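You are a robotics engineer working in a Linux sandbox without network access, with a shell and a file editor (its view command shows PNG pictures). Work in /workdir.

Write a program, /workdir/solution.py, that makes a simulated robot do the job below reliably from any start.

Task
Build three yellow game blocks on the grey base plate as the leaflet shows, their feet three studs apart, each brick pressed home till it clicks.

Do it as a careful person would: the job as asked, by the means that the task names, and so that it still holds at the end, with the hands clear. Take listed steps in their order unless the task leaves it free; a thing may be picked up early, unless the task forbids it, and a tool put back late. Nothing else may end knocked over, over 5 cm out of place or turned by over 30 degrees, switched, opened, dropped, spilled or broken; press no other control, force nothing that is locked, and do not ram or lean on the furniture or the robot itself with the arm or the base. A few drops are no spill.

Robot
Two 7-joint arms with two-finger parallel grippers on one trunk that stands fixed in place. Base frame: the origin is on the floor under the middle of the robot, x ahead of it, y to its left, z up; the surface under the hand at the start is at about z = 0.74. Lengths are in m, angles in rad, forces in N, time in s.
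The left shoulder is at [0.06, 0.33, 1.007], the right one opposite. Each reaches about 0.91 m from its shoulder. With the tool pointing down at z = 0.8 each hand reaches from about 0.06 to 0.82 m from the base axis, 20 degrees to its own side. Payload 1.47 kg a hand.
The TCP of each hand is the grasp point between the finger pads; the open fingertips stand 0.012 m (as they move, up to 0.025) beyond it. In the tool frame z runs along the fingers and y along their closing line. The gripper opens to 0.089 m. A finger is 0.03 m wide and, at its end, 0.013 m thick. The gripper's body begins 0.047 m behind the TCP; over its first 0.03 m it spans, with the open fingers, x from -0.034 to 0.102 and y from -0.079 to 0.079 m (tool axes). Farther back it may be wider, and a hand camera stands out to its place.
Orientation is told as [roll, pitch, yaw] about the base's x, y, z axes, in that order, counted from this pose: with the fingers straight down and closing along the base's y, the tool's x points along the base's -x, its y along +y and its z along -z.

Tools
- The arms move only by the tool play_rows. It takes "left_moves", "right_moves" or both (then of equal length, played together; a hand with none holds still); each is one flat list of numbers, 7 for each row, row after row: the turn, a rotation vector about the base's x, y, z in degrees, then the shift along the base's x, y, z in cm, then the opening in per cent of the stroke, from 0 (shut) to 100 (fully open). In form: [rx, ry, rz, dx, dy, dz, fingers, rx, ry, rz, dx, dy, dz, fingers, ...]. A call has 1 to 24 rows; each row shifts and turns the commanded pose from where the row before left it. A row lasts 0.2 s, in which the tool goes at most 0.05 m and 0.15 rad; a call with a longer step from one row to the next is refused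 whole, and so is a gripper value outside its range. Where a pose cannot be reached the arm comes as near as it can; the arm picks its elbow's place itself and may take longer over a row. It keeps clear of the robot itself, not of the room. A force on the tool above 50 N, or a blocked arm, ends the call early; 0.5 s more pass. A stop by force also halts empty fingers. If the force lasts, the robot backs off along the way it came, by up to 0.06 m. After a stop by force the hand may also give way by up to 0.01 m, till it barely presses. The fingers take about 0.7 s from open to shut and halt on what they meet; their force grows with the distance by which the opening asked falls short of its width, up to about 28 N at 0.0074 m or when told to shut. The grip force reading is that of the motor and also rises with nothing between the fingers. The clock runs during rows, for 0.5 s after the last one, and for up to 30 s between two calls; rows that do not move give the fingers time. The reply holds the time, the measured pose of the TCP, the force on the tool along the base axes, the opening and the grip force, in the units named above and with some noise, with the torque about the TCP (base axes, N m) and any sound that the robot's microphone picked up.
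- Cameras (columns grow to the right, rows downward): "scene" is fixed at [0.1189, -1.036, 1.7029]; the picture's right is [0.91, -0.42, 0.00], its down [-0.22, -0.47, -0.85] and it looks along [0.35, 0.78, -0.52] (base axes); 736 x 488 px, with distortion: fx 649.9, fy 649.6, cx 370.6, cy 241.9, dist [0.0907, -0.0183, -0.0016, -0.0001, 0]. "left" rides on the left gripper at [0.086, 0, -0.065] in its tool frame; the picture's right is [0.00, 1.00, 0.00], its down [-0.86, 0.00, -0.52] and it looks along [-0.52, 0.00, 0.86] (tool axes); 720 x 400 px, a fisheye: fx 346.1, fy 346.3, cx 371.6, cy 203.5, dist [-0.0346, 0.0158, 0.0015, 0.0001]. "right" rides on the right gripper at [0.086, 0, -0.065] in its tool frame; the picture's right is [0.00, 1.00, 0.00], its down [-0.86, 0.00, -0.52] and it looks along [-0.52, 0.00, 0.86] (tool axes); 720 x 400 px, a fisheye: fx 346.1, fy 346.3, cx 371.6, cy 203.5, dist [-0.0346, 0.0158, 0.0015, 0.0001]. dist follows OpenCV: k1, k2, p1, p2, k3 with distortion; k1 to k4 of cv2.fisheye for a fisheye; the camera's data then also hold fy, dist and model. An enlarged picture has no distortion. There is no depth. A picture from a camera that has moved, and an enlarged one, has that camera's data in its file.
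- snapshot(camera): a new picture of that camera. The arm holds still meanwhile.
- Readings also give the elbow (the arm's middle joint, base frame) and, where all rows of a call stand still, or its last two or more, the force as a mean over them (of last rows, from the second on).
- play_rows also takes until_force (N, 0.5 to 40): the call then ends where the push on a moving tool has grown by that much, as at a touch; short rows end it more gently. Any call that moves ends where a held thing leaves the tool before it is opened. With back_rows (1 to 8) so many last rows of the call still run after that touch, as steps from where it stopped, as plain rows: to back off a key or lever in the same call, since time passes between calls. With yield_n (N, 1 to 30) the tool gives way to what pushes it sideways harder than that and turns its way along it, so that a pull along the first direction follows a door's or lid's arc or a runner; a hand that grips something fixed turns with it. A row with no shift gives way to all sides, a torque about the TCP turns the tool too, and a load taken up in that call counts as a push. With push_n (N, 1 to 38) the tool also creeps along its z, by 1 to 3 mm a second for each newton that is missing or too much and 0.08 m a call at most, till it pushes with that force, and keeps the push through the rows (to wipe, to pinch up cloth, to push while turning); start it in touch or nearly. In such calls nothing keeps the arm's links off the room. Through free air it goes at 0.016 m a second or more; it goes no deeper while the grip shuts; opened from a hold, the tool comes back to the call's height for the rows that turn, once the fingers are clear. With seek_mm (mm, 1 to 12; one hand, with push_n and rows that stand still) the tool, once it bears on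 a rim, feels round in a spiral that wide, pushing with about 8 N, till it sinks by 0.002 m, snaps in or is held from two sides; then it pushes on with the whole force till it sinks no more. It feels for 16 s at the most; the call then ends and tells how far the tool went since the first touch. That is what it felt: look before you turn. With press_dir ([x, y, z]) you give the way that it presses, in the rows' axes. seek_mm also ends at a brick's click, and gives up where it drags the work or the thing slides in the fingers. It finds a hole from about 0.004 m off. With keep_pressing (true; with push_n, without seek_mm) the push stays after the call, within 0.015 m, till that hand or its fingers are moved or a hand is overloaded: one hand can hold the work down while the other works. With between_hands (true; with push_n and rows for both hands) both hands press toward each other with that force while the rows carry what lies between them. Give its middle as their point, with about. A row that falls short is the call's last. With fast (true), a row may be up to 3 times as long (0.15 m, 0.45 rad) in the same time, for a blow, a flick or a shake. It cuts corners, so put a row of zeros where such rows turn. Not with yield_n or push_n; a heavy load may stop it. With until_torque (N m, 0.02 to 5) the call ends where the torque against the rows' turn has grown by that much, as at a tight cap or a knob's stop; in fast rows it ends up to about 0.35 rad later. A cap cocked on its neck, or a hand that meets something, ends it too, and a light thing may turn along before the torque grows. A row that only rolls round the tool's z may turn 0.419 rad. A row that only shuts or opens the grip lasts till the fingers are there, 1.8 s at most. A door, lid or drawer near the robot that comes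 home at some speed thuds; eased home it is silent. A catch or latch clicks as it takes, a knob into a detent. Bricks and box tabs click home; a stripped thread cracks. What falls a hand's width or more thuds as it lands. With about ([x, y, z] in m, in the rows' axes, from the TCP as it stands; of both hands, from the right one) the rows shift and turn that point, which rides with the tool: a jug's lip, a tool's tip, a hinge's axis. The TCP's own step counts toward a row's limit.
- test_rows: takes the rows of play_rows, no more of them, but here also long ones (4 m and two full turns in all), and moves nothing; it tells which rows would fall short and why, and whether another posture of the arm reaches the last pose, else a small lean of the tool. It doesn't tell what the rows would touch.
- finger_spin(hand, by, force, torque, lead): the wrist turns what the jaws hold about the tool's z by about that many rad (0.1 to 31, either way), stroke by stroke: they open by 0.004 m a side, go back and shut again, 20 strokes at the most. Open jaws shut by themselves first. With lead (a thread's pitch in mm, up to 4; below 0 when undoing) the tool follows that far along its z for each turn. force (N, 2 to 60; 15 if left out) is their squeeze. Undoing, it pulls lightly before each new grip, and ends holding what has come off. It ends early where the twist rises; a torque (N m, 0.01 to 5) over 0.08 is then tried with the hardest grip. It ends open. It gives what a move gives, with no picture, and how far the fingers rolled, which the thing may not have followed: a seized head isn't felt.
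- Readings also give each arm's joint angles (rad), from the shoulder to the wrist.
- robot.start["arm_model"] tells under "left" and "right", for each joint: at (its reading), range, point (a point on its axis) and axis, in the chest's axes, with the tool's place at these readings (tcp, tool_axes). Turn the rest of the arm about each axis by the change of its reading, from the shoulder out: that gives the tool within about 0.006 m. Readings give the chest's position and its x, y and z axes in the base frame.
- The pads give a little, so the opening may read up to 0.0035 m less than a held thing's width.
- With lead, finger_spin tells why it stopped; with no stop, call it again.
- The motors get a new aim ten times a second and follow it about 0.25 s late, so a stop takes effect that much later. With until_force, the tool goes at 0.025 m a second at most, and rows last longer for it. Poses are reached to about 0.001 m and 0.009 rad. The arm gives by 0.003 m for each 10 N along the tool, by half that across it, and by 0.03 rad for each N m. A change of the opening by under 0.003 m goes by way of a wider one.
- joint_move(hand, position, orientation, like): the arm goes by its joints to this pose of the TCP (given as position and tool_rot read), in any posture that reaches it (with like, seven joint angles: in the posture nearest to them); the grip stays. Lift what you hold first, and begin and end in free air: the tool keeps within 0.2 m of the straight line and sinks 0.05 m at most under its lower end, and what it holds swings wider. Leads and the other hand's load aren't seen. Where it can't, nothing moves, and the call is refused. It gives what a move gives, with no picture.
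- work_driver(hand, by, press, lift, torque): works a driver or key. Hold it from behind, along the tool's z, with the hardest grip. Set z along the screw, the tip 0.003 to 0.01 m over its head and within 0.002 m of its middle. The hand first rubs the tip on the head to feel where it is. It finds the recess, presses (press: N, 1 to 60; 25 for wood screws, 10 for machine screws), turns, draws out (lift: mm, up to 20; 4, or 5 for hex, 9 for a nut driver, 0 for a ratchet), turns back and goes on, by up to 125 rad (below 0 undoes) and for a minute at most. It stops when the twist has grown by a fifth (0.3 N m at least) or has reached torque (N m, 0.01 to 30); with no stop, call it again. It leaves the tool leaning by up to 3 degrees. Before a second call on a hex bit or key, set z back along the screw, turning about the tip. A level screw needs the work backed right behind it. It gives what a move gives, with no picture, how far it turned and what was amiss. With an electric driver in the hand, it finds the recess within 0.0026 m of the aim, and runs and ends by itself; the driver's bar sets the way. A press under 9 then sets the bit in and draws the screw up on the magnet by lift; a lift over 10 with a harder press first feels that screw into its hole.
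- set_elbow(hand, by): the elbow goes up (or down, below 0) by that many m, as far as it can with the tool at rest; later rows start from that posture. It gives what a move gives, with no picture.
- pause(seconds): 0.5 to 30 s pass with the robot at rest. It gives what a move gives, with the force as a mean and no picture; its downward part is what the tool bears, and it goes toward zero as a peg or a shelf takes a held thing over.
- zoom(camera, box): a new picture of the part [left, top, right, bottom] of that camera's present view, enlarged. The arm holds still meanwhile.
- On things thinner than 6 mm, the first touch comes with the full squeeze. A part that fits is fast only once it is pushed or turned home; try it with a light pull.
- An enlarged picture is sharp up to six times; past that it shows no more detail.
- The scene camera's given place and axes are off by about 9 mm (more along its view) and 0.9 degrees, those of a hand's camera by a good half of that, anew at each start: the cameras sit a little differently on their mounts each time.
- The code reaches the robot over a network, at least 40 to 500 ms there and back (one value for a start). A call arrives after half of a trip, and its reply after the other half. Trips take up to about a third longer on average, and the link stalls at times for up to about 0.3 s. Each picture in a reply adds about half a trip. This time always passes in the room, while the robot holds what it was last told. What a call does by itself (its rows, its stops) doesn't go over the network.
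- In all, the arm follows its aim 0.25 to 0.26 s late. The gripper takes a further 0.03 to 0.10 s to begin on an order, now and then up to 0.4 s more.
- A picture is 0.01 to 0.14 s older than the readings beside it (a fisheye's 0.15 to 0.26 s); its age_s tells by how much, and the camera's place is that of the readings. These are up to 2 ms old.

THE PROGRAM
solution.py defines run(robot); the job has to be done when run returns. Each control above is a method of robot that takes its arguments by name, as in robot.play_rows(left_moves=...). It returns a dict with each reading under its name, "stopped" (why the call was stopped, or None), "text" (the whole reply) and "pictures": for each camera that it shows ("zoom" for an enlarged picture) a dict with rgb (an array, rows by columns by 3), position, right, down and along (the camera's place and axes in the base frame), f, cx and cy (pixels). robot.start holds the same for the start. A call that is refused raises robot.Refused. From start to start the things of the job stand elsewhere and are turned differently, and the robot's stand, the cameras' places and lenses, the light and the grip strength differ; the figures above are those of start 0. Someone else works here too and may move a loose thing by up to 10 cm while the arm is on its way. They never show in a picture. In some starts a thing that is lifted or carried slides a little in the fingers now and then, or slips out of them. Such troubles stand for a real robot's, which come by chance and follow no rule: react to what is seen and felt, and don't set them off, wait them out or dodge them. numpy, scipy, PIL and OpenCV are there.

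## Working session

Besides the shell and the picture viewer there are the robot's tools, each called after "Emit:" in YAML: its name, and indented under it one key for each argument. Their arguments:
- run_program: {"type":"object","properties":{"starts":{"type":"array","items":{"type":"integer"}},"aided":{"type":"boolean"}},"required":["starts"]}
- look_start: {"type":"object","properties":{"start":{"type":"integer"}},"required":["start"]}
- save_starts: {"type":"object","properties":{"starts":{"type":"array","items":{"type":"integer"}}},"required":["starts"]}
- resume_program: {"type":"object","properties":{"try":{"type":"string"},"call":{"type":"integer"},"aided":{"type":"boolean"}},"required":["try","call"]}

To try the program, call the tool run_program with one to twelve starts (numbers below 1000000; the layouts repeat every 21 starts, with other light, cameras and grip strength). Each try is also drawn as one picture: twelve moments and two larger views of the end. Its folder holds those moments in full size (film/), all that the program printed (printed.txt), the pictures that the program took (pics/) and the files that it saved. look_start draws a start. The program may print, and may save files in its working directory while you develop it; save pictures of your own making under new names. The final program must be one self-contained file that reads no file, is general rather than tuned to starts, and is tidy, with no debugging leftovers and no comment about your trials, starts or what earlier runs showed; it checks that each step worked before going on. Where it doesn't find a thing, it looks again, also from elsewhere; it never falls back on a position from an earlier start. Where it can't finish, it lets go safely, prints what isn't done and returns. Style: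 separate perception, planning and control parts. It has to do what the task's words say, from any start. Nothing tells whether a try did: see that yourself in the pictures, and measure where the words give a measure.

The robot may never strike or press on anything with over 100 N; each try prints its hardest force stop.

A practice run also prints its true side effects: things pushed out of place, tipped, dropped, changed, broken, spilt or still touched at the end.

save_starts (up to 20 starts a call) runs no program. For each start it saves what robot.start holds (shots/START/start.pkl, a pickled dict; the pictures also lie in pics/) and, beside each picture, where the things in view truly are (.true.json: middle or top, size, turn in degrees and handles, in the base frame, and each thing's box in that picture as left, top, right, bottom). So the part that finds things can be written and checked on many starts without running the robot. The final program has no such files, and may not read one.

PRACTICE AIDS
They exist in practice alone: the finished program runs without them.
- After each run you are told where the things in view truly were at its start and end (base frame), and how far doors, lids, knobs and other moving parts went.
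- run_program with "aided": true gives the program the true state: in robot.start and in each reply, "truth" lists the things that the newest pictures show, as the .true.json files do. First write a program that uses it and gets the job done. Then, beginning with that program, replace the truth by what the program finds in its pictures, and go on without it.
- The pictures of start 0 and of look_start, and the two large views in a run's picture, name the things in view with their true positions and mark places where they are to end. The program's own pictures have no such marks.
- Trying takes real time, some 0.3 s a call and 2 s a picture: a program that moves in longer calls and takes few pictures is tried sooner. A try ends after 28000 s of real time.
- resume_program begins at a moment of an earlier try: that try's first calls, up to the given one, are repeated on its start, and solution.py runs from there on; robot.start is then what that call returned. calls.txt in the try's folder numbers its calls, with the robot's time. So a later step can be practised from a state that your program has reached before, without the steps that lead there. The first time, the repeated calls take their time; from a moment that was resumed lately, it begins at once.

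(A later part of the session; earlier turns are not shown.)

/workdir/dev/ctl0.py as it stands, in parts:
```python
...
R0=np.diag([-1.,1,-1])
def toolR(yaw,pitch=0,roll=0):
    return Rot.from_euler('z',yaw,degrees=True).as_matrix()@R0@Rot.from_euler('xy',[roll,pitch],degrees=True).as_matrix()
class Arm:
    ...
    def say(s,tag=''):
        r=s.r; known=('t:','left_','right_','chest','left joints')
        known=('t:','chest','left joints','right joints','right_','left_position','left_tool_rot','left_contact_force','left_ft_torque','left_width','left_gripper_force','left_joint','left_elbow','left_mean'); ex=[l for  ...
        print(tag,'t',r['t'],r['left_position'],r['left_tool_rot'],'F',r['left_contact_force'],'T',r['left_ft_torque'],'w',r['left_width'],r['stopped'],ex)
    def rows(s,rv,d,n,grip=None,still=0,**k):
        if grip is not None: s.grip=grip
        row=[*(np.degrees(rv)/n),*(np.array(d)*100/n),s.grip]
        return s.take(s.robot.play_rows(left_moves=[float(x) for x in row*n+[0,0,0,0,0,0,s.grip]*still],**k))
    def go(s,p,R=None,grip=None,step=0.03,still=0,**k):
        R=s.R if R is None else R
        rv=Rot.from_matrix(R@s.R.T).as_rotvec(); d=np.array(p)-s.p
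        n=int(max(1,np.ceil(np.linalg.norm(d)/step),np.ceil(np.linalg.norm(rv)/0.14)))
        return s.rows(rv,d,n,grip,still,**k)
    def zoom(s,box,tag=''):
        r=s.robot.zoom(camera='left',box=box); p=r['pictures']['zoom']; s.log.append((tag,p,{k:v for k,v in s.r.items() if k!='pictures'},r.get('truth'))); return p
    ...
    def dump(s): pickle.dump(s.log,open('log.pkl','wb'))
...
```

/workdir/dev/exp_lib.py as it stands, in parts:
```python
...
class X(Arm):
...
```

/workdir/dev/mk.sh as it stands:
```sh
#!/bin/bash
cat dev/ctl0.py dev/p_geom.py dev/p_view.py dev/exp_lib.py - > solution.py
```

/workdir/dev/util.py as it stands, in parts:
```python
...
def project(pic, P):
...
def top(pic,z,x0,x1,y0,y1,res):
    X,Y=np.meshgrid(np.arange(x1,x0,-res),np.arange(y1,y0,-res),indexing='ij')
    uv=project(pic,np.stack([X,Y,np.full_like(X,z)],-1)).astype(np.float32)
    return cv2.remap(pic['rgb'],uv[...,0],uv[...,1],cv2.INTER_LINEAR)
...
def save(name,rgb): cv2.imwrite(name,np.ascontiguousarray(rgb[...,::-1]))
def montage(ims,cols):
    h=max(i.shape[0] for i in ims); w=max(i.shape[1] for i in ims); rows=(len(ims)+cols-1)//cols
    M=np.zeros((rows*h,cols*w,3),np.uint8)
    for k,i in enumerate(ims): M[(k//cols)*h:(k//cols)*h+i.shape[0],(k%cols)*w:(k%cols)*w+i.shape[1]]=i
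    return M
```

View /workdir/runs/015_start7/film.png

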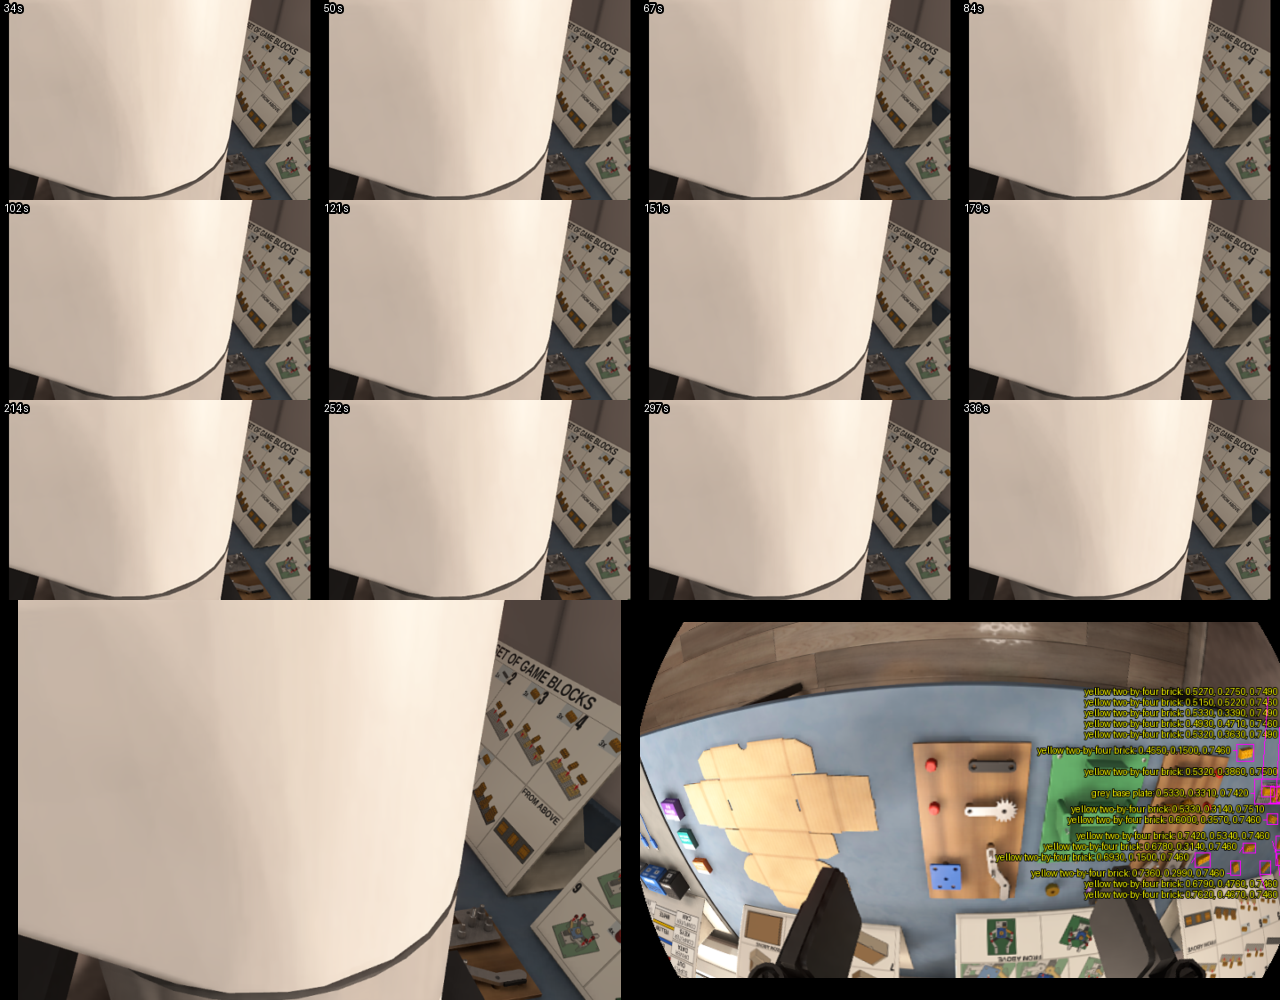

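```bash
cd /workdir && python3 - <<'EOF'
import sys; sys.path.insert(0,'dev')
from util import *
ims=[cv2.imread(f'shots/{s}/pics/000_scene.png')[...,::-1] for s in (0,3,7,12,16,18)]
save('/tmp/m.png',montage(ims,2))
EOF
```

```text
(no output)
```

View /tmp/m.png

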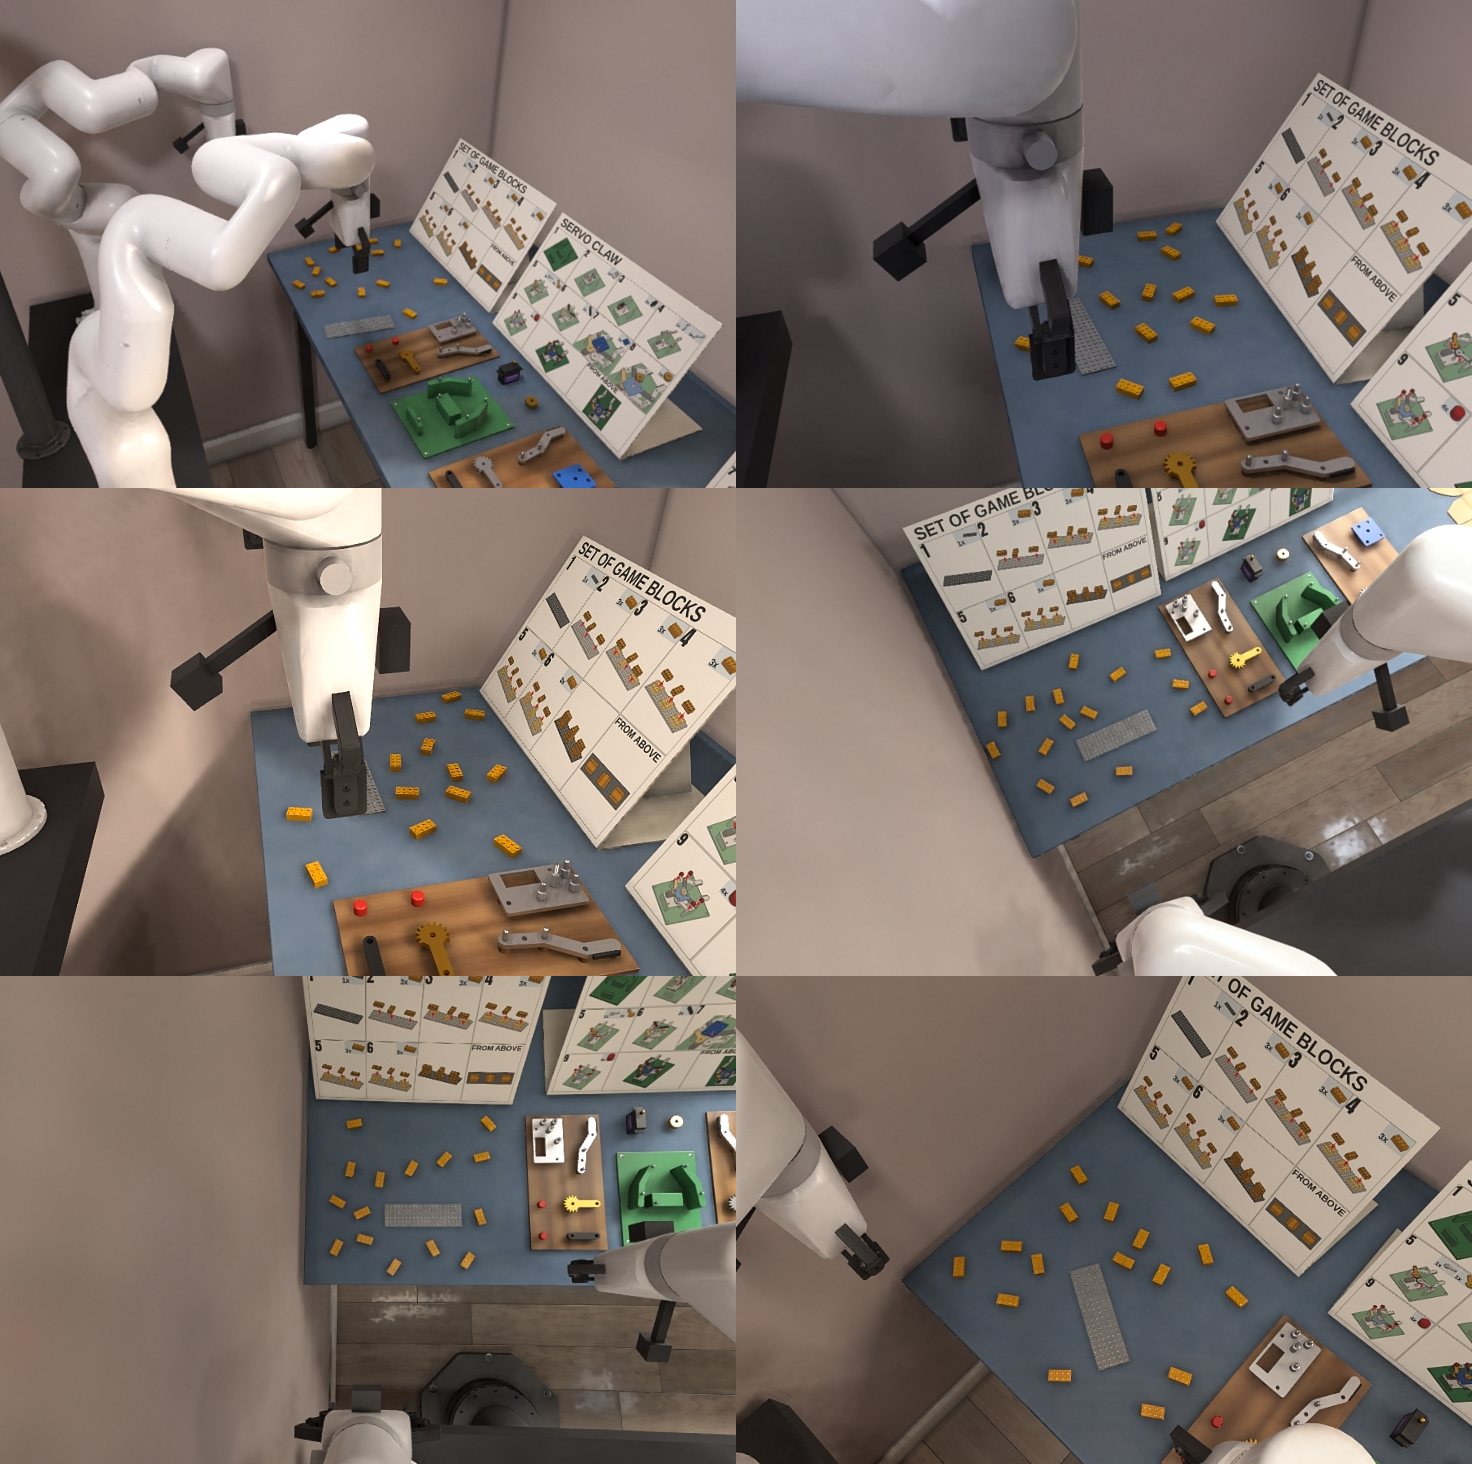

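```bash
cd /workdir && python3 - <<'EOF'
import pickle,numpy as np
for s in (0,7):
    d=pickle.load(open(f'shots/{s}/start.pkl','rb'))
    print([k for k in d]); 
    m=d['arm_model']; print(m.keys()); print(m['left'])
    print(d['chest position'],d['chest axes'])
for s in range(20):
    d=pickle.load(open(f'shots/{s}/start.pkl','rb'))
    print(s,d['left_position'],d['left_joint angles'],d['right_position'],d['right_joint angles'],d['chest position'])
EOF
```

```text
['stopped', 'text', 't', 'left_position', 'left_tool_rot', 'left_contact_force', 'left_ft_torque', 'left_width', 'left_gripper_force', 'left_joint angles', 'left_elbow', 'right_position', 'right_tool_rot', 'right_contact_force', 'right_ft_torque', 'right_width', 'right_gripper_force', 'right_joint angles', 'right_elbow', 'chest position', 'chest axes', 'pictures', 'arm_model']
dict_keys(['left', 'right'])
{'at': [-1.17356, -0.8313, 0.65729, 2.35811, 0.46932, 1.5057, 2.41484], 'range': [[-3.05433, 3.05433], [-2.02458, 2.05949], [-3.05433, 3.05433], [-0.05236, 3.15905], [-3.05433, 3.05433], [-1.65806, 3.10669], [-3.05433, 3.05433]], 'point': [[0.06, 0.33, 0.0], [0.06, 0.33, 0.0], [-0.0238, 0.1304, 0.1974], [0.0166, 0.1438, 0.2281], [0.2987, 0.3476, 0.275], [0.2987, 0.3476, 0.275], [0.3555, 0.3982, 0.178]], 'axis': [[0.0, 0.0, -1.0], [-0.9221, 0.3869, 0.0], [0.2859, 0.6813, -0.6739], [-0.5707, 0.686, 0.4514], [-0.7458, -0.663, 0.0646], [-0.6644, 0.7474, 0.0002], [-0.0002, -0.0004, 1.0]], 'slides': [False, False, False, False, False, False, False], 'tcp': [0.3556, 0.3982, 0.0282], 'tool_axes': [[-1.0, 0.0001, -0.0002], [0.0001, 1.0, 0.0004], [0.0002, 0.0004, -1.0]]}
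[0.0, 0.0001, 1.007] [[1.0, 0.0, 0.0], [0.0, 1.0, 0.0], [0.0, 0.0, 1.0]]
['stopped', 'text', 't', 'left_position', 'left_tool_rot', 'left_contact_force', 'left_ft_torque', 'left_width', 'left_gripper_force', 'left_joint angles', 'left_elbow', 'right_position', 'right_tool_rot', 'right_contact_force', 'right_ft_torque', 'right_width', 'right_gripper_force', 'right_joint angles', 'right_elbow', 'chest position', 'chest axes', 'pictures', 'arm_model']
dict_keys(['left', 'right'])
{'at': [-0.49079, -0.27314, 0.10769, 2.03313, 0.0295, 1.38021, 2.74889], 'range': [[-3.05433, 3.05433], [-2.02458, 2.05949], [-3.05433, 3.05433], [-0.05236, 3.15905], [-3.05433, 3.05433], [-1.65806, 3.10669], [-3.05433, 3.05433]], 'point': [[0.06, 0.33, 0.0], [0.06, 0.33, 0.0], [-0.0097, 0.2927, 0.2821], [0.0373, 0.3115, 0.2962], [0.3624, 0.4437, 0.3074], [0.3624, 0.4437, 0.3074], [0.4326, 0.4727, 0.2104]], 'axis': [[0.0, 0.0, -1.0], [-0.4713, 0.882, 0.0], [0.238, 0.1272, -0.9629], [-0.3774, 0.9256, 0.029], [-0.9071, -0.3758, 0.1894], [-0.3827, 0.9239, 0.0], [0.0, 0.0, 1.0]], 'slides': [False, False, False, False, False, False, False], 'tcp': [0.4326, 0.4727, 0.0606], 'tool_axes': [[-1.0, 0.0, 0.0], [0.0, 1.0, 0.0], [0.0, 0.0, -1.0]]}
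[0.0, -0.0001, 1.0071] [[1.0, 0.0, 0.0], [0.0, 1.0, 0.0], [0.0, 0.0, 1.0]]
0 [0.3556, 0.3984, 1.0352] [-1.173, -0.831, 0.658, 2.358, 0.469, 1.506, 2.416] [0.5097, -0.0175, 1.0076] [0.253, 0.262, 0.408, 1.62, -0.108, 1.283, -2.461] [0.0, 0.0001, 1.007]
1 [0.3926, 0.4674, 1.0436] [-1.028, -0.478, 0.513, 2.211, 0.234, 1.36, 2.529] [0.4608, 0.0412, 1.0126] [0.637, 0.237, 0.126, 1.614, -0.031, 1.292, -2.375] [-0.0001, -0.0001, 1.0071]
2 [0.3784, 0.4146, 1.0829] [-0.702, -0.539, 0.326, 2.176, 0.166, 1.482, 2.707] [0.4622, -0.0212, 1.0482] [0.504, 0.096, 0.159, 1.695, -0.016, 1.353, -2.475] [-0.0001, 0.0001, 1.0071]
3 [0.448, 0.4249, 1.0239] [-1.07, -0.367, 0.716, 2.147, 0.248, 1.286, 2.683] [0.4626, -0.0107, 1.0147] [0.443, 0.126, 0.243, 1.756, -0.031, 1.264, -2.449] [0.0, 0.0001, 1.0073]
4 [0.3899, 0.4478, 1.0829] [-1.164, -0.56, 0.606, 2.115, 0.307, 1.506, 2.487] [0.3889, 0.0456, 1.0686] [0.785, 0.07, 0.068, 1.669, -0.005, 1.405, -2.286] [-0.0, -0.0, 1.007]
5 [0.2913, 0.3594, 1.0038] [-1.101, -1.161, 0.604, 2.583, 0.548, 1.634, 2.347] [0.4622, 0.0251, 1.036] [0.588, 0.201, 0.154, 1.599, -0.031, 1.346, -2.398] [0.0, 0.0001, 1.0069]
6 [0.3251, 0.4219, 1.0252] [-1.089, -0.838, 0.531, 2.449, 0.387, 1.464, 2.384] [0.461, 0.0405, 1.0308] [0.644, 0.234, 0.117, 1.567, -0.028, 1.342, -2.377] [0.0, 0.0, 1.0069]
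7 [0.4326, 0.4727, 1.0676] [-0.49, -0.274, 0.108, 2.033, 0.03, 1.381, 2.749] [0.4627, -0.0044, 1.0062] [0.517, 0.141, 0.176, 1.759, -0.026, 1.243, -2.443] [0.0, -0.0001, 1.0071]
8 [0.3895, 0.4315, 1.0829] [-0.969, -0.532, 0.499, 2.133, 0.246, 1.489, 2.592] [0.4626, 0.015, 1.0281] [0.517, 0.18, 0.213, 1.649, -0.038, 1.316, -2.407] [0.0002, 0.0002, 1.0069]
9 [0.4284, 0.445, 1.0561] [-0.7, -0.339, 0.335, 2.105, 0.112, 1.358, 2.735] [0.4627, 0.0044, 1.0388] [0.51, 0.155, 0.202, 1.649, -0.031, 1.34, -2.426] [0.0, -0.0001, 1.0071]
10 [0.4458, 0.4603, 0.9766] [-1.456, -0.428, 1.002, 2.224, 0.387, 1.187, 2.492] [0.3905, 0.0293, 1.0588] [0.757, 0.03, 0.07, 1.744, -0.002, 1.368, -2.314] [0.0001, 0.0, 1.007]
11 [0.3102, 0.3898, 1.0311] [-0.895, -0.89, 0.442, 2.484, 0.34, 1.503, 2.512] [0.4619, 0.0293, 1.0459] [0.611, 0.209, 0.136, 1.557, -0.03, 1.377, -2.393] [0.0002, 0.0001, 1.0069]
12 [0.2767, 0.3707, 1.0104] [-0.768, -1.028, 0.377, 2.616, 0.321, 1.522, 2.559] [0.463, 0.0066, 1.0196] [0.513, 0.162, 0.201, 1.695, -0.033, 1.288, -2.421] [0.0, 0.0, 1.0071]
13 [0.3886, 0.3662, 1.0829] [-0.948, -0.641, 0.588, 2.161, 0.339, 1.538, 2.674] [0.3899, -0.0341, 1.0457] [0.667, -0.122, 0.059, 1.95, 0.007, 1.314, -2.417] [-0.0001, 0.0, 1.0069]
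14 [0.3915, 0.3426, 1.0209] [-0.84, -0.646, 0.623, 2.339, 0.367, 1.365, 2.745] [0.3892, -0.0434, 1.0658] [0.637, -0.147, 0.072, 1.916, 0.01, 1.372, -2.435] [-0.0001, 0.0, 1.007]
15 [0.3525, 0.5264, 1.0297] [-0.712, -0.433, 0.101, 2.276, 0.044, 1.295, 2.508] [0.4622, 0.0255, 0.9928] [0.538, 0.213, 0.208, 1.709, -0.045, 1.225, -2.386] [-0.0, -0.0, 1.007]
16 [0.2688, 0.3768, 1.0554] [-0.75, -0.998, 0.298, 2.491, 0.25, 1.627, 2.569] [0.4614, 0.0365, 1.0347] [0.607, 0.227, 0.152, 1.567, -0.037, 1.351, -2.377] [-0.0, 0.0001, 1.0071]
17 [0.3772, 0.378, 1.0817] [-1.026, -0.695, 0.597, 2.185, 0.368, 1.56, 2.592] [0.4624, 0.017, 1.0728] [0.532, 0.19, 0.204, 1.51, -0.038, 1.447, -2.405] [-0.0001, -0.0, 1.0069]
18 [0.3713, 0.3837, 1.0829] [-0.997, -0.693, 0.56, 2.196, 0.347, 1.559, 2.59] [0.4572, -0.0714, 1.0019] [0.508, -0.007, 0.07, 1.948, 0.0, 1.201, -2.566] [0.0003, -0.0001, 1.0069]
19 [0.3704, 0.3848, 1.0828] [-1.0, -0.696, 0.559, 2.197, 0.347, 1.56, 2.585] [0.4966, -0.0386, 0.9764] [0.147, 0.199, 0.482, 1.794, -0.099, 1.173, -2.482] [0.0001, -0.0001, 1.007]
```

```bash
cd /workdir && dev/mk.sh <<'EOF'
def run(robot):
    a=X(robot); a.bias=np.zeros(3)
    a.go([0.45,0.2,0.98],toolR(0))
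    x=np.array([0,-0.5176,-0.8556]); z=np.array([0,0.8556,-0.5176]); R=np.array([x,np.cross(z,x),z]).T
    rpy=Rot.from_matrix(R@R0.T).as_euler('xyz')
    r=robot.joint_move(hand='right',position=[0.45,-0.14,1.12],orientation=[float(v) for v in rpy]); print(r['text'])
    def shot(tag):
        a.rows(np.zeros(3),[0,0,0],2)
        r=robot.zoom(camera='right',box=[210,40,530,360]); a.log.append((tag,r['pictures']['zoom'],{k:v for k,v in a.r.items() if k!='pictures'},None)); a.say(tag)
    shot('side')
    a.go(a.p,toolR(-90),grip=50); shot('front50')
    a.go(a.p,toolR(-90),grip=0); shot('front0')
    a.go(a.p,toolR(-90),grip=100); shot('front100')
    a.go(a.p,toolR(-180),grip=50); shot('side2')
    a.go(a.p,toolR(-270),grip=30); shot('back30')
    a.dump()
EOF
```

```text
(no output)
```

Emit:
run_program:
  starts: [0]
  aided: true

```text
start 0: the program ran to its end; ended at 25 s after 19 calls; force stops 0; side effects: none; picture: runs/016_start0/film.png
truly, at the start (base frame, m): grey base plate middle [0.559, 0.072, 0.742], turned 171.0 degrees; yellow two-by-four brick middle [0.612, 0.19, 0.746], turned 73.0 degrees; yellow two-by-four brick middle [0.814, 0.152, 0.746], turned 146.0 degrees; yellow two-by-four brick middle [0.792, 0.364, 0.746], turned -117.0 degrees; yellow two-by-four brick middle [0.537, 0.373, 0.746], turned 94.0 degrees; yellow two-by-four brick middle [0.686, 0.065, 0.746], turned 114.0 degrees; yellow two-by-four brick middle [0.662, 0.328, 0.746], turned 142.0 degrees; yellow two-by-four brick middle [0.731, 0.405, 0.746], turned -18.0 degrees; yellow two-by-four brick middle [0.557, 0.262, 0.746], turned -76.0 degrees; yellow two-by-four brick middle [0.539, 0.322, 0.746], turned -122.0 degrees; yellow two-by-four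 brick middle [0.683, 0.388, 0.746], turned 101.0 degrees; yellow two-by-four brick middle [0.621, 0.406, 0.746], turned -164.0 degrees; yellow two-by-four brick middle [0.722, 0.342, 0.746], turned 164.0 degrees; yellow two-by-four brick middle [0.51, 0.228, 0.746], turned 168.0 degrees; yellow two-by-four brick middle [0.677, 0.203, 0.746], turned -46.0 degrees; yellow two-by-four brick middle [0.479, 0.284, 0.746], turned -68.0 degrees
truly, at the end (base frame, m): grey base plate middle [0.559, 0.072, 0.742], turned 171.0 degrees; yellow two-by-four brick middle [0.612, 0.19, 0.746], turned 73.0 degrees; yellow two-by-four brick middle [0.814, 0.152, 0.746], turned 146.0 degrees; yellow two-by-four brick middle [0.792, 0.364, 0.746], turned -117.0 degrees; yellow two-by-four brick middle [0.537, 0.373, 0.746], turned 94.0 degrees; yellow two-by-four brick middle [0.686, 0.065, 0.746], turned 114.0 degrees; yellow two-by-four brick middle [0.662, 0.328, 0.746], turned 142.0 degrees; yellow two-by-four brick middle [0.731, 0.405, 0.746], turned -18.0 degrees; yellow two-by-four brick middle [0.557, 0.262, 0.746], turned -76.0 degrees; yellow two-by-four brick middle [0.539, 0.322, 0.746], turned -122.0 degrees; yellow two-by-four brick middle [0.683, 0.388, 0.746], turned 101.0 degrees; yellow two-by-four brick middle [0.621, 0.406, 0.746], turned -164.0 degrees; yellow two-by-four brick middle [0.722, 0.342, 0.746], turned 164.0 degrees; yellow two-by-four brick middle [0.51, 0.228, 0.746], turned 168.0 degrees; yellow two-by-four brick middle [0.677, 0.203, 0.746], turned -46.0 degrees; yellow two-by-four brick middle [0.479, 0.284, 0.746], turned -68.0 degrees
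t: 7.2
left_position: [0.4506, 0.2, 0.9798]
left_tool_rot: [0.0, 0.0, 0.0]
left_contact_force: [0.0, -0.3, 0.2]
left_ft_torque: [-0.05, 0.0, 0.01]
left_width: 0.0891
left_gripper_force: 0.1
left_joint angles: [-1.175, -0.796, 1.18, 2.162, 0.733, 1.405, 2.857]
left_elbow: [0.0305, 0.1329, 1.2269]
right_position: [0.4503, -0.1402, 1.1204]
right_tool_rot: [0.005, -1.025, 1.564]
right_contact_force: [0.1, -0.4, 0.3]
right_ft_torque: [0.01, 0.01, -0.01]
right_width: 0.0891
right_gripper_force: 0.0
right_joint angles: [-0.079, -0.284, 0.042, 2.178, 1.051, 1.44, 1.274]
right_elbow: [0.0267, -0.3257, 1.2996]
chest position: [0.0, 0.0001, 1.007]
chest axes: [[1.0, 0.0, 0.0], [0.0, 1.0, 0.0], [0.0, 0.0, 1.0]]
side t 8.2 [0.4506, 0.2, 0.9798] [0.0, 0.0, 0.0] F [0.3, -0.5, 0.2] T [0.02, 0.0, 0.01] w 0.0891 None []
front50 t 12.4 [0.4496, 0.1994, 0.98] [0.002, -0.004, -1.571] F [-0.3, -0.8, 0.9] T [-0.04, -0.02, -0.05] w 0.0449 None []
front0 t 14.9 [0.45, 0.2, 0.9799] [-0.004, 0.009, -1.571] F [0.2, -0.2, -0.2] T [0.0, -0.01, -0.02] w 0.0001 None []
front100 t 16.9 [0.45, 0.1998, 0.9799] [0.005, -0.002, -1.572] F [-0.4, -0.3, 0.1] T [0.0, 0.0, -0.03] w 0.0886 None []
side2 t 21.1 [0.45, 0.1999, 0.9793] [-0.002, -0.003, -3.137] F [-0.6, 0.0, -0.2] T [0.02, 0.04, 0.01] w 0.0446 None []
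back30 t 25.3 [0.4497, 0.1999, 0.98] [-0.002, -0.004, 1.567] F [-0.6, 0.3, -0.9] T [0.01, -0.02, -0.01] w 0.0262 None []
```

```bash
cd /workdir && cat > /tmp/g.py <<'EOF'
import sys; sys.path.insert(0,'dev')
from util import *
from scipy.spatial.transform import Rotation as Rot
L=pickle.load(open('runs/016_start0/log.pkl','rb'))
ims=[]
for tag,p,r,_ in L:
    t=np.array(r['left_position'])
    res=0.0005
    X,Z=np.meshgrid(np.arange(-0.13,0.13,res),np.arange(0.26,-0.04,-res))
    uv=project(p,np.stack([X+t[0],X*0+t[1],Z+t[2]],-1)).astype(np.float32)
    im=cv2.remap(p['rgb'],uv[...,0],uv[...,1],cv2.INTER_LINEAR)
    im=(255*(im/255.)**0.6).astype(np.uint8)
    for x in np.arange(-0.12,0.121,0.02):
        c=int(round((x+0.13)/res)); im[::3,c]=(255,0,0); cv2.putText(im,f'{x*1000:.0f}',(c-10,595),0,0.35,(255,255,0))
    for z in np.arange(-0.02,0.25,0.02):
        c=int(round((0.26-z)/res)); im[c,::3]=(255,0,0); cv2.putText(im,f'{z*1000:.0f}',(0,c),0,0.35,(255,255,0))
    cv2.putText(im,tag,(200,20),0,0.6,(0,255,0)); ims.append(im); print(p['position'])
save('/tmp/m.png',montage(ims,3))
EOF
python3 /tmp/g.py
```

```text
[ 0.4496 -0.2398  1.081 ]
[ 0.4496 -0.2398  1.081 ]
[ 0.4496 -0.2398  1.081 ]
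[ 0.4496 -0.2397  1.081 ]
[ 0.4496 -0.2397  1.081 ]
[ 0.4496 -0.2397  1.081 ]
```

View /tmp/m.png

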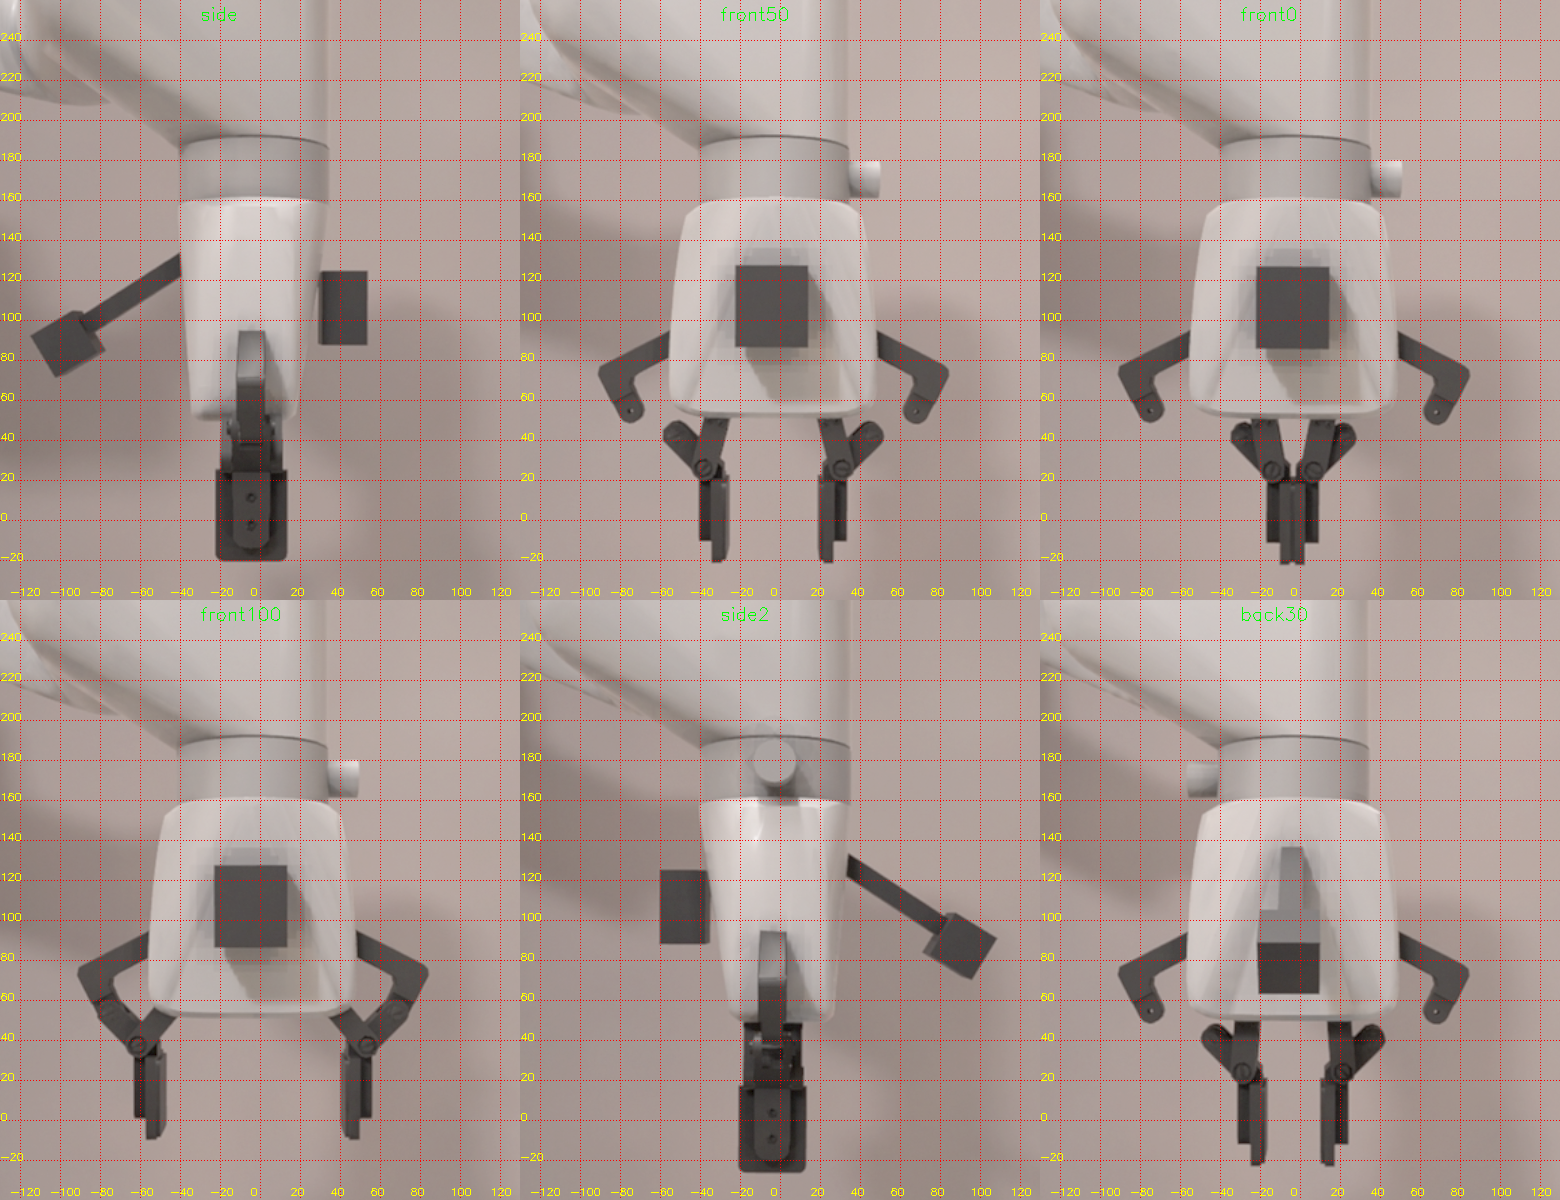

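```bash
cd /workdir
cat > /tmp/s.py <<'EOF'
import sys; sys.path.insert(0,'dev')
from util import *
ims=[]
for s in range(20):
    d=pickle.load(open(f'shots/{s}/start.pkl','rb')); p=d['pictures']['left']
    t=top(p,0.74,0.25,1.05,-0.12,0.72,0.0025)
    l=np.log(t.astype(np.float32)+12); b=l[...,2]-l[...,0]
    ims.append(t)
    T=json.load(open(f'shots/{s}/pics/000_left.true.json')); T=T.get('things',T)
    print(s,[ (t['centre'],t['yaw']) for t in T if 'plate' in t['name'] and 'grey' in t['name']])
save('/tmp/m.png',montage(ims,5))
EOF
python3 /tmp/s.py; grep -h "plate" runs/005_start7/printed.txt | head -3
```

```text
0 [([0.559, 0.072, 0.742], 171.0)]
1 [([0.534, 0.307, 0.742], 88.0)]
2 [([0.653, 0.266, 0.742], -68.0)]
3 [([0.566, 0.284, 0.742], 94.0)]
4 [([0.407, 0.287, 0.742], 76.0)]
5 [([0.52, 0.243, 0.742], -165.0)]
6 [([0.474, 0.332, 0.742], -36.0)]
7 [([0.536, 0.332, 0.742], 91.0)]
8 [([0.569, 0.238, 0.742], -4.0)]
9 [([0.536, 0.328, 0.742], 62.0)]
10 [([0.531, 0.379, 0.742], -15.0)]
11 [([0.499, 0.375, 0.742], -84.0)]
12 [([0.587, 0.267, 0.742], 87.0)]
13 [([0.486, 0.235, 0.742], 156.0)]
14 [([0.484, 0.207, 0.742], -86.0)]
15 [([0.527, 0.375, 0.742], -99.0)]
16 [([0.589, 0.272, 0.742], 90.0)]
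17 [([0.639, 0.223, 0.742], 90.0)]
18 [([0.561, 0.208, 0.742], -120.0)]
19 [([0.449, 0.176, 0.742], -171.0)]
```

View /tmp/m.png

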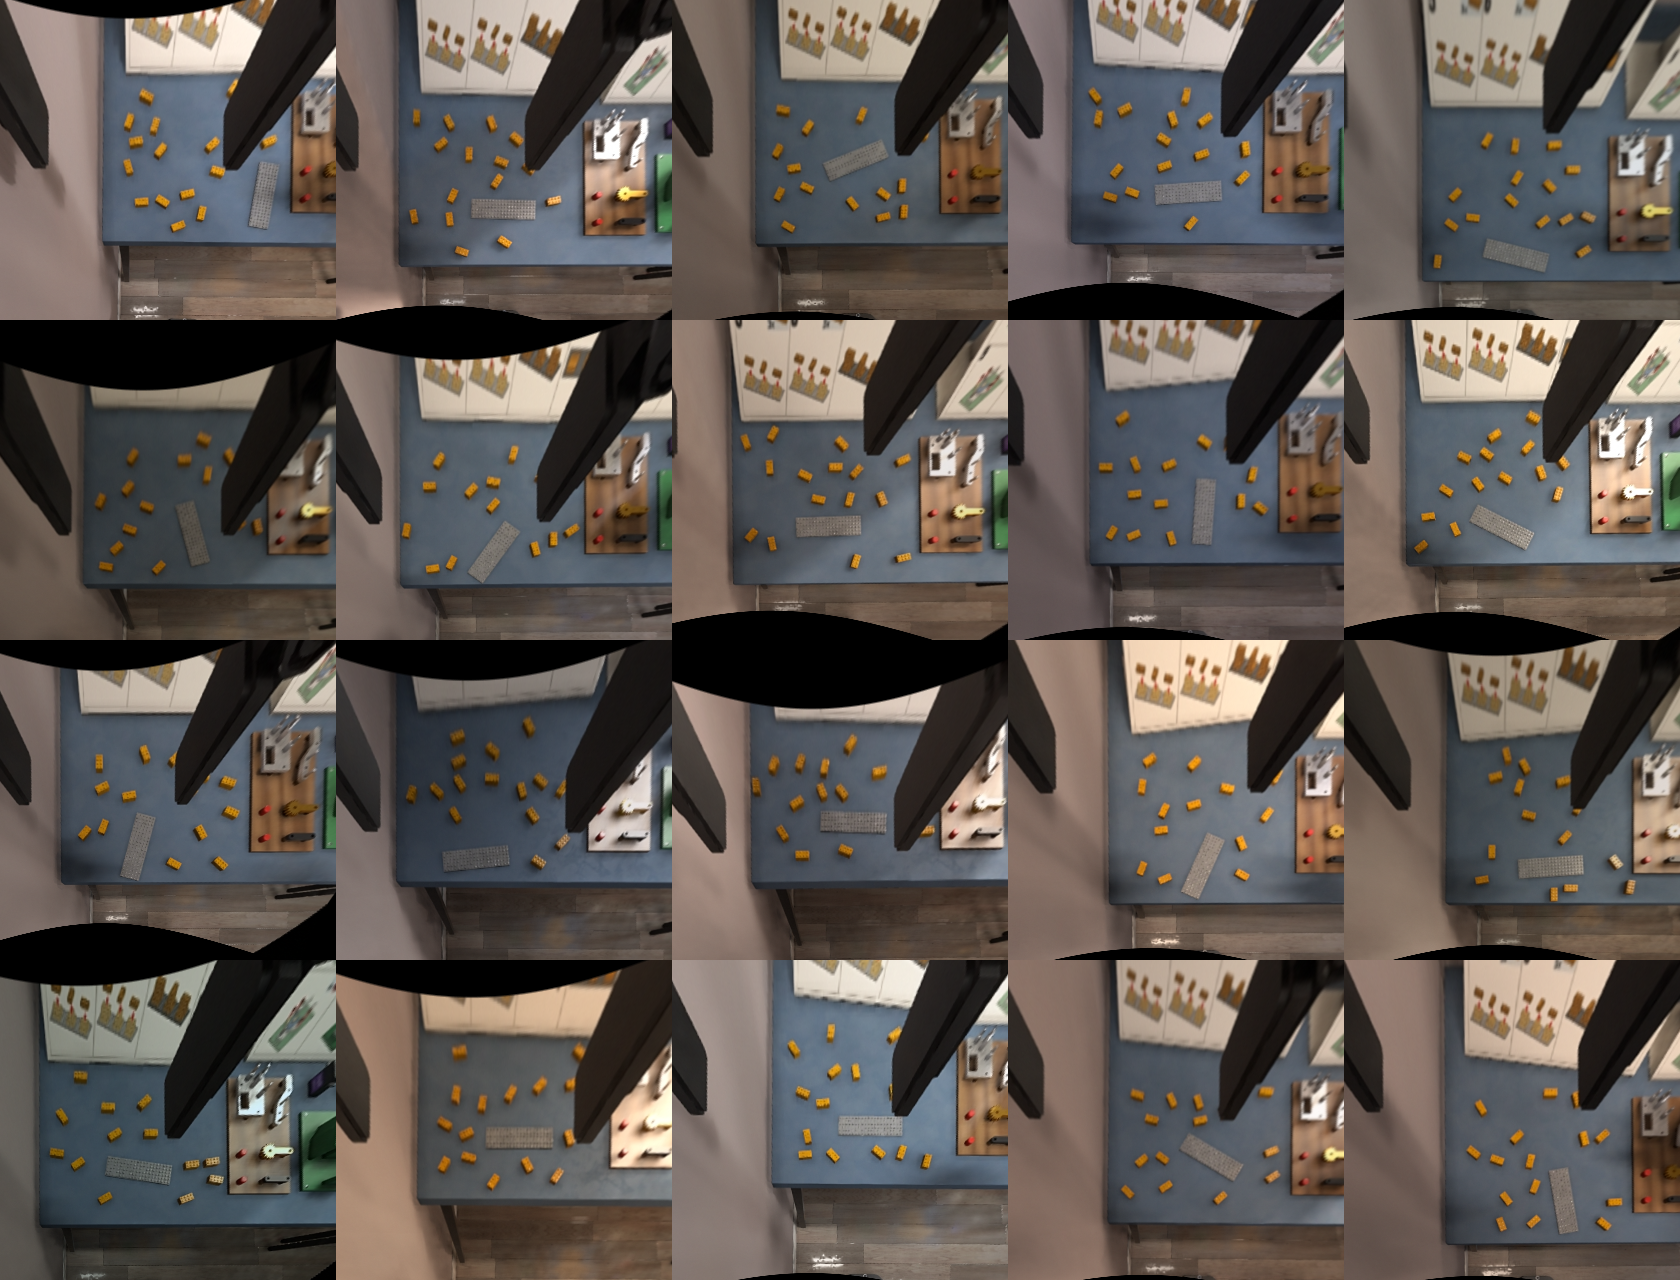

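```bash
cd /workdir && cat > /tmp/s.py <<'EOF'
import sys; sys.path.insert(0,'dev')
from util import *
ims=[]
for s in (0,13,17,18,12,7):
    d=pickle.load(open(f'shots/{s}/start.pkl','rb')); p=d['pictures']['left']
    a=top(p,0.74,0.45,0.65,0.40,0.66,0.001); b=top(p,0.0,0.2,0.6,0.40,0.66,0.001); 
    t=np.vstack([a,b]); t=(255*(t/255.)**0.7).astype(np.uint8)
    for y in np.arange(0.4,0.661,0.02):
        c=int(round((0.66-y)/0.001)); 
        if c<t.shape[1]: t[190:215,c]=(255,0,0); cv2.putText(t,f'{y*100:.0f}',(c-8,228),0,0.3,(255,255,0))
    ims.append(t); print(p['position'])
save('/tmp/m.png',montage(ims,6))
EOF
python3 /tmp/s.py
```

```text
[0.269  0.3996 1.0998]
[0.3017 0.3668 1.1475]
[0.2904 0.3768 1.1465]
[0.2859 0.3832 1.1475]
[0.1916 0.3707 1.075 ]
[0.3453 0.4724 1.1323]
```

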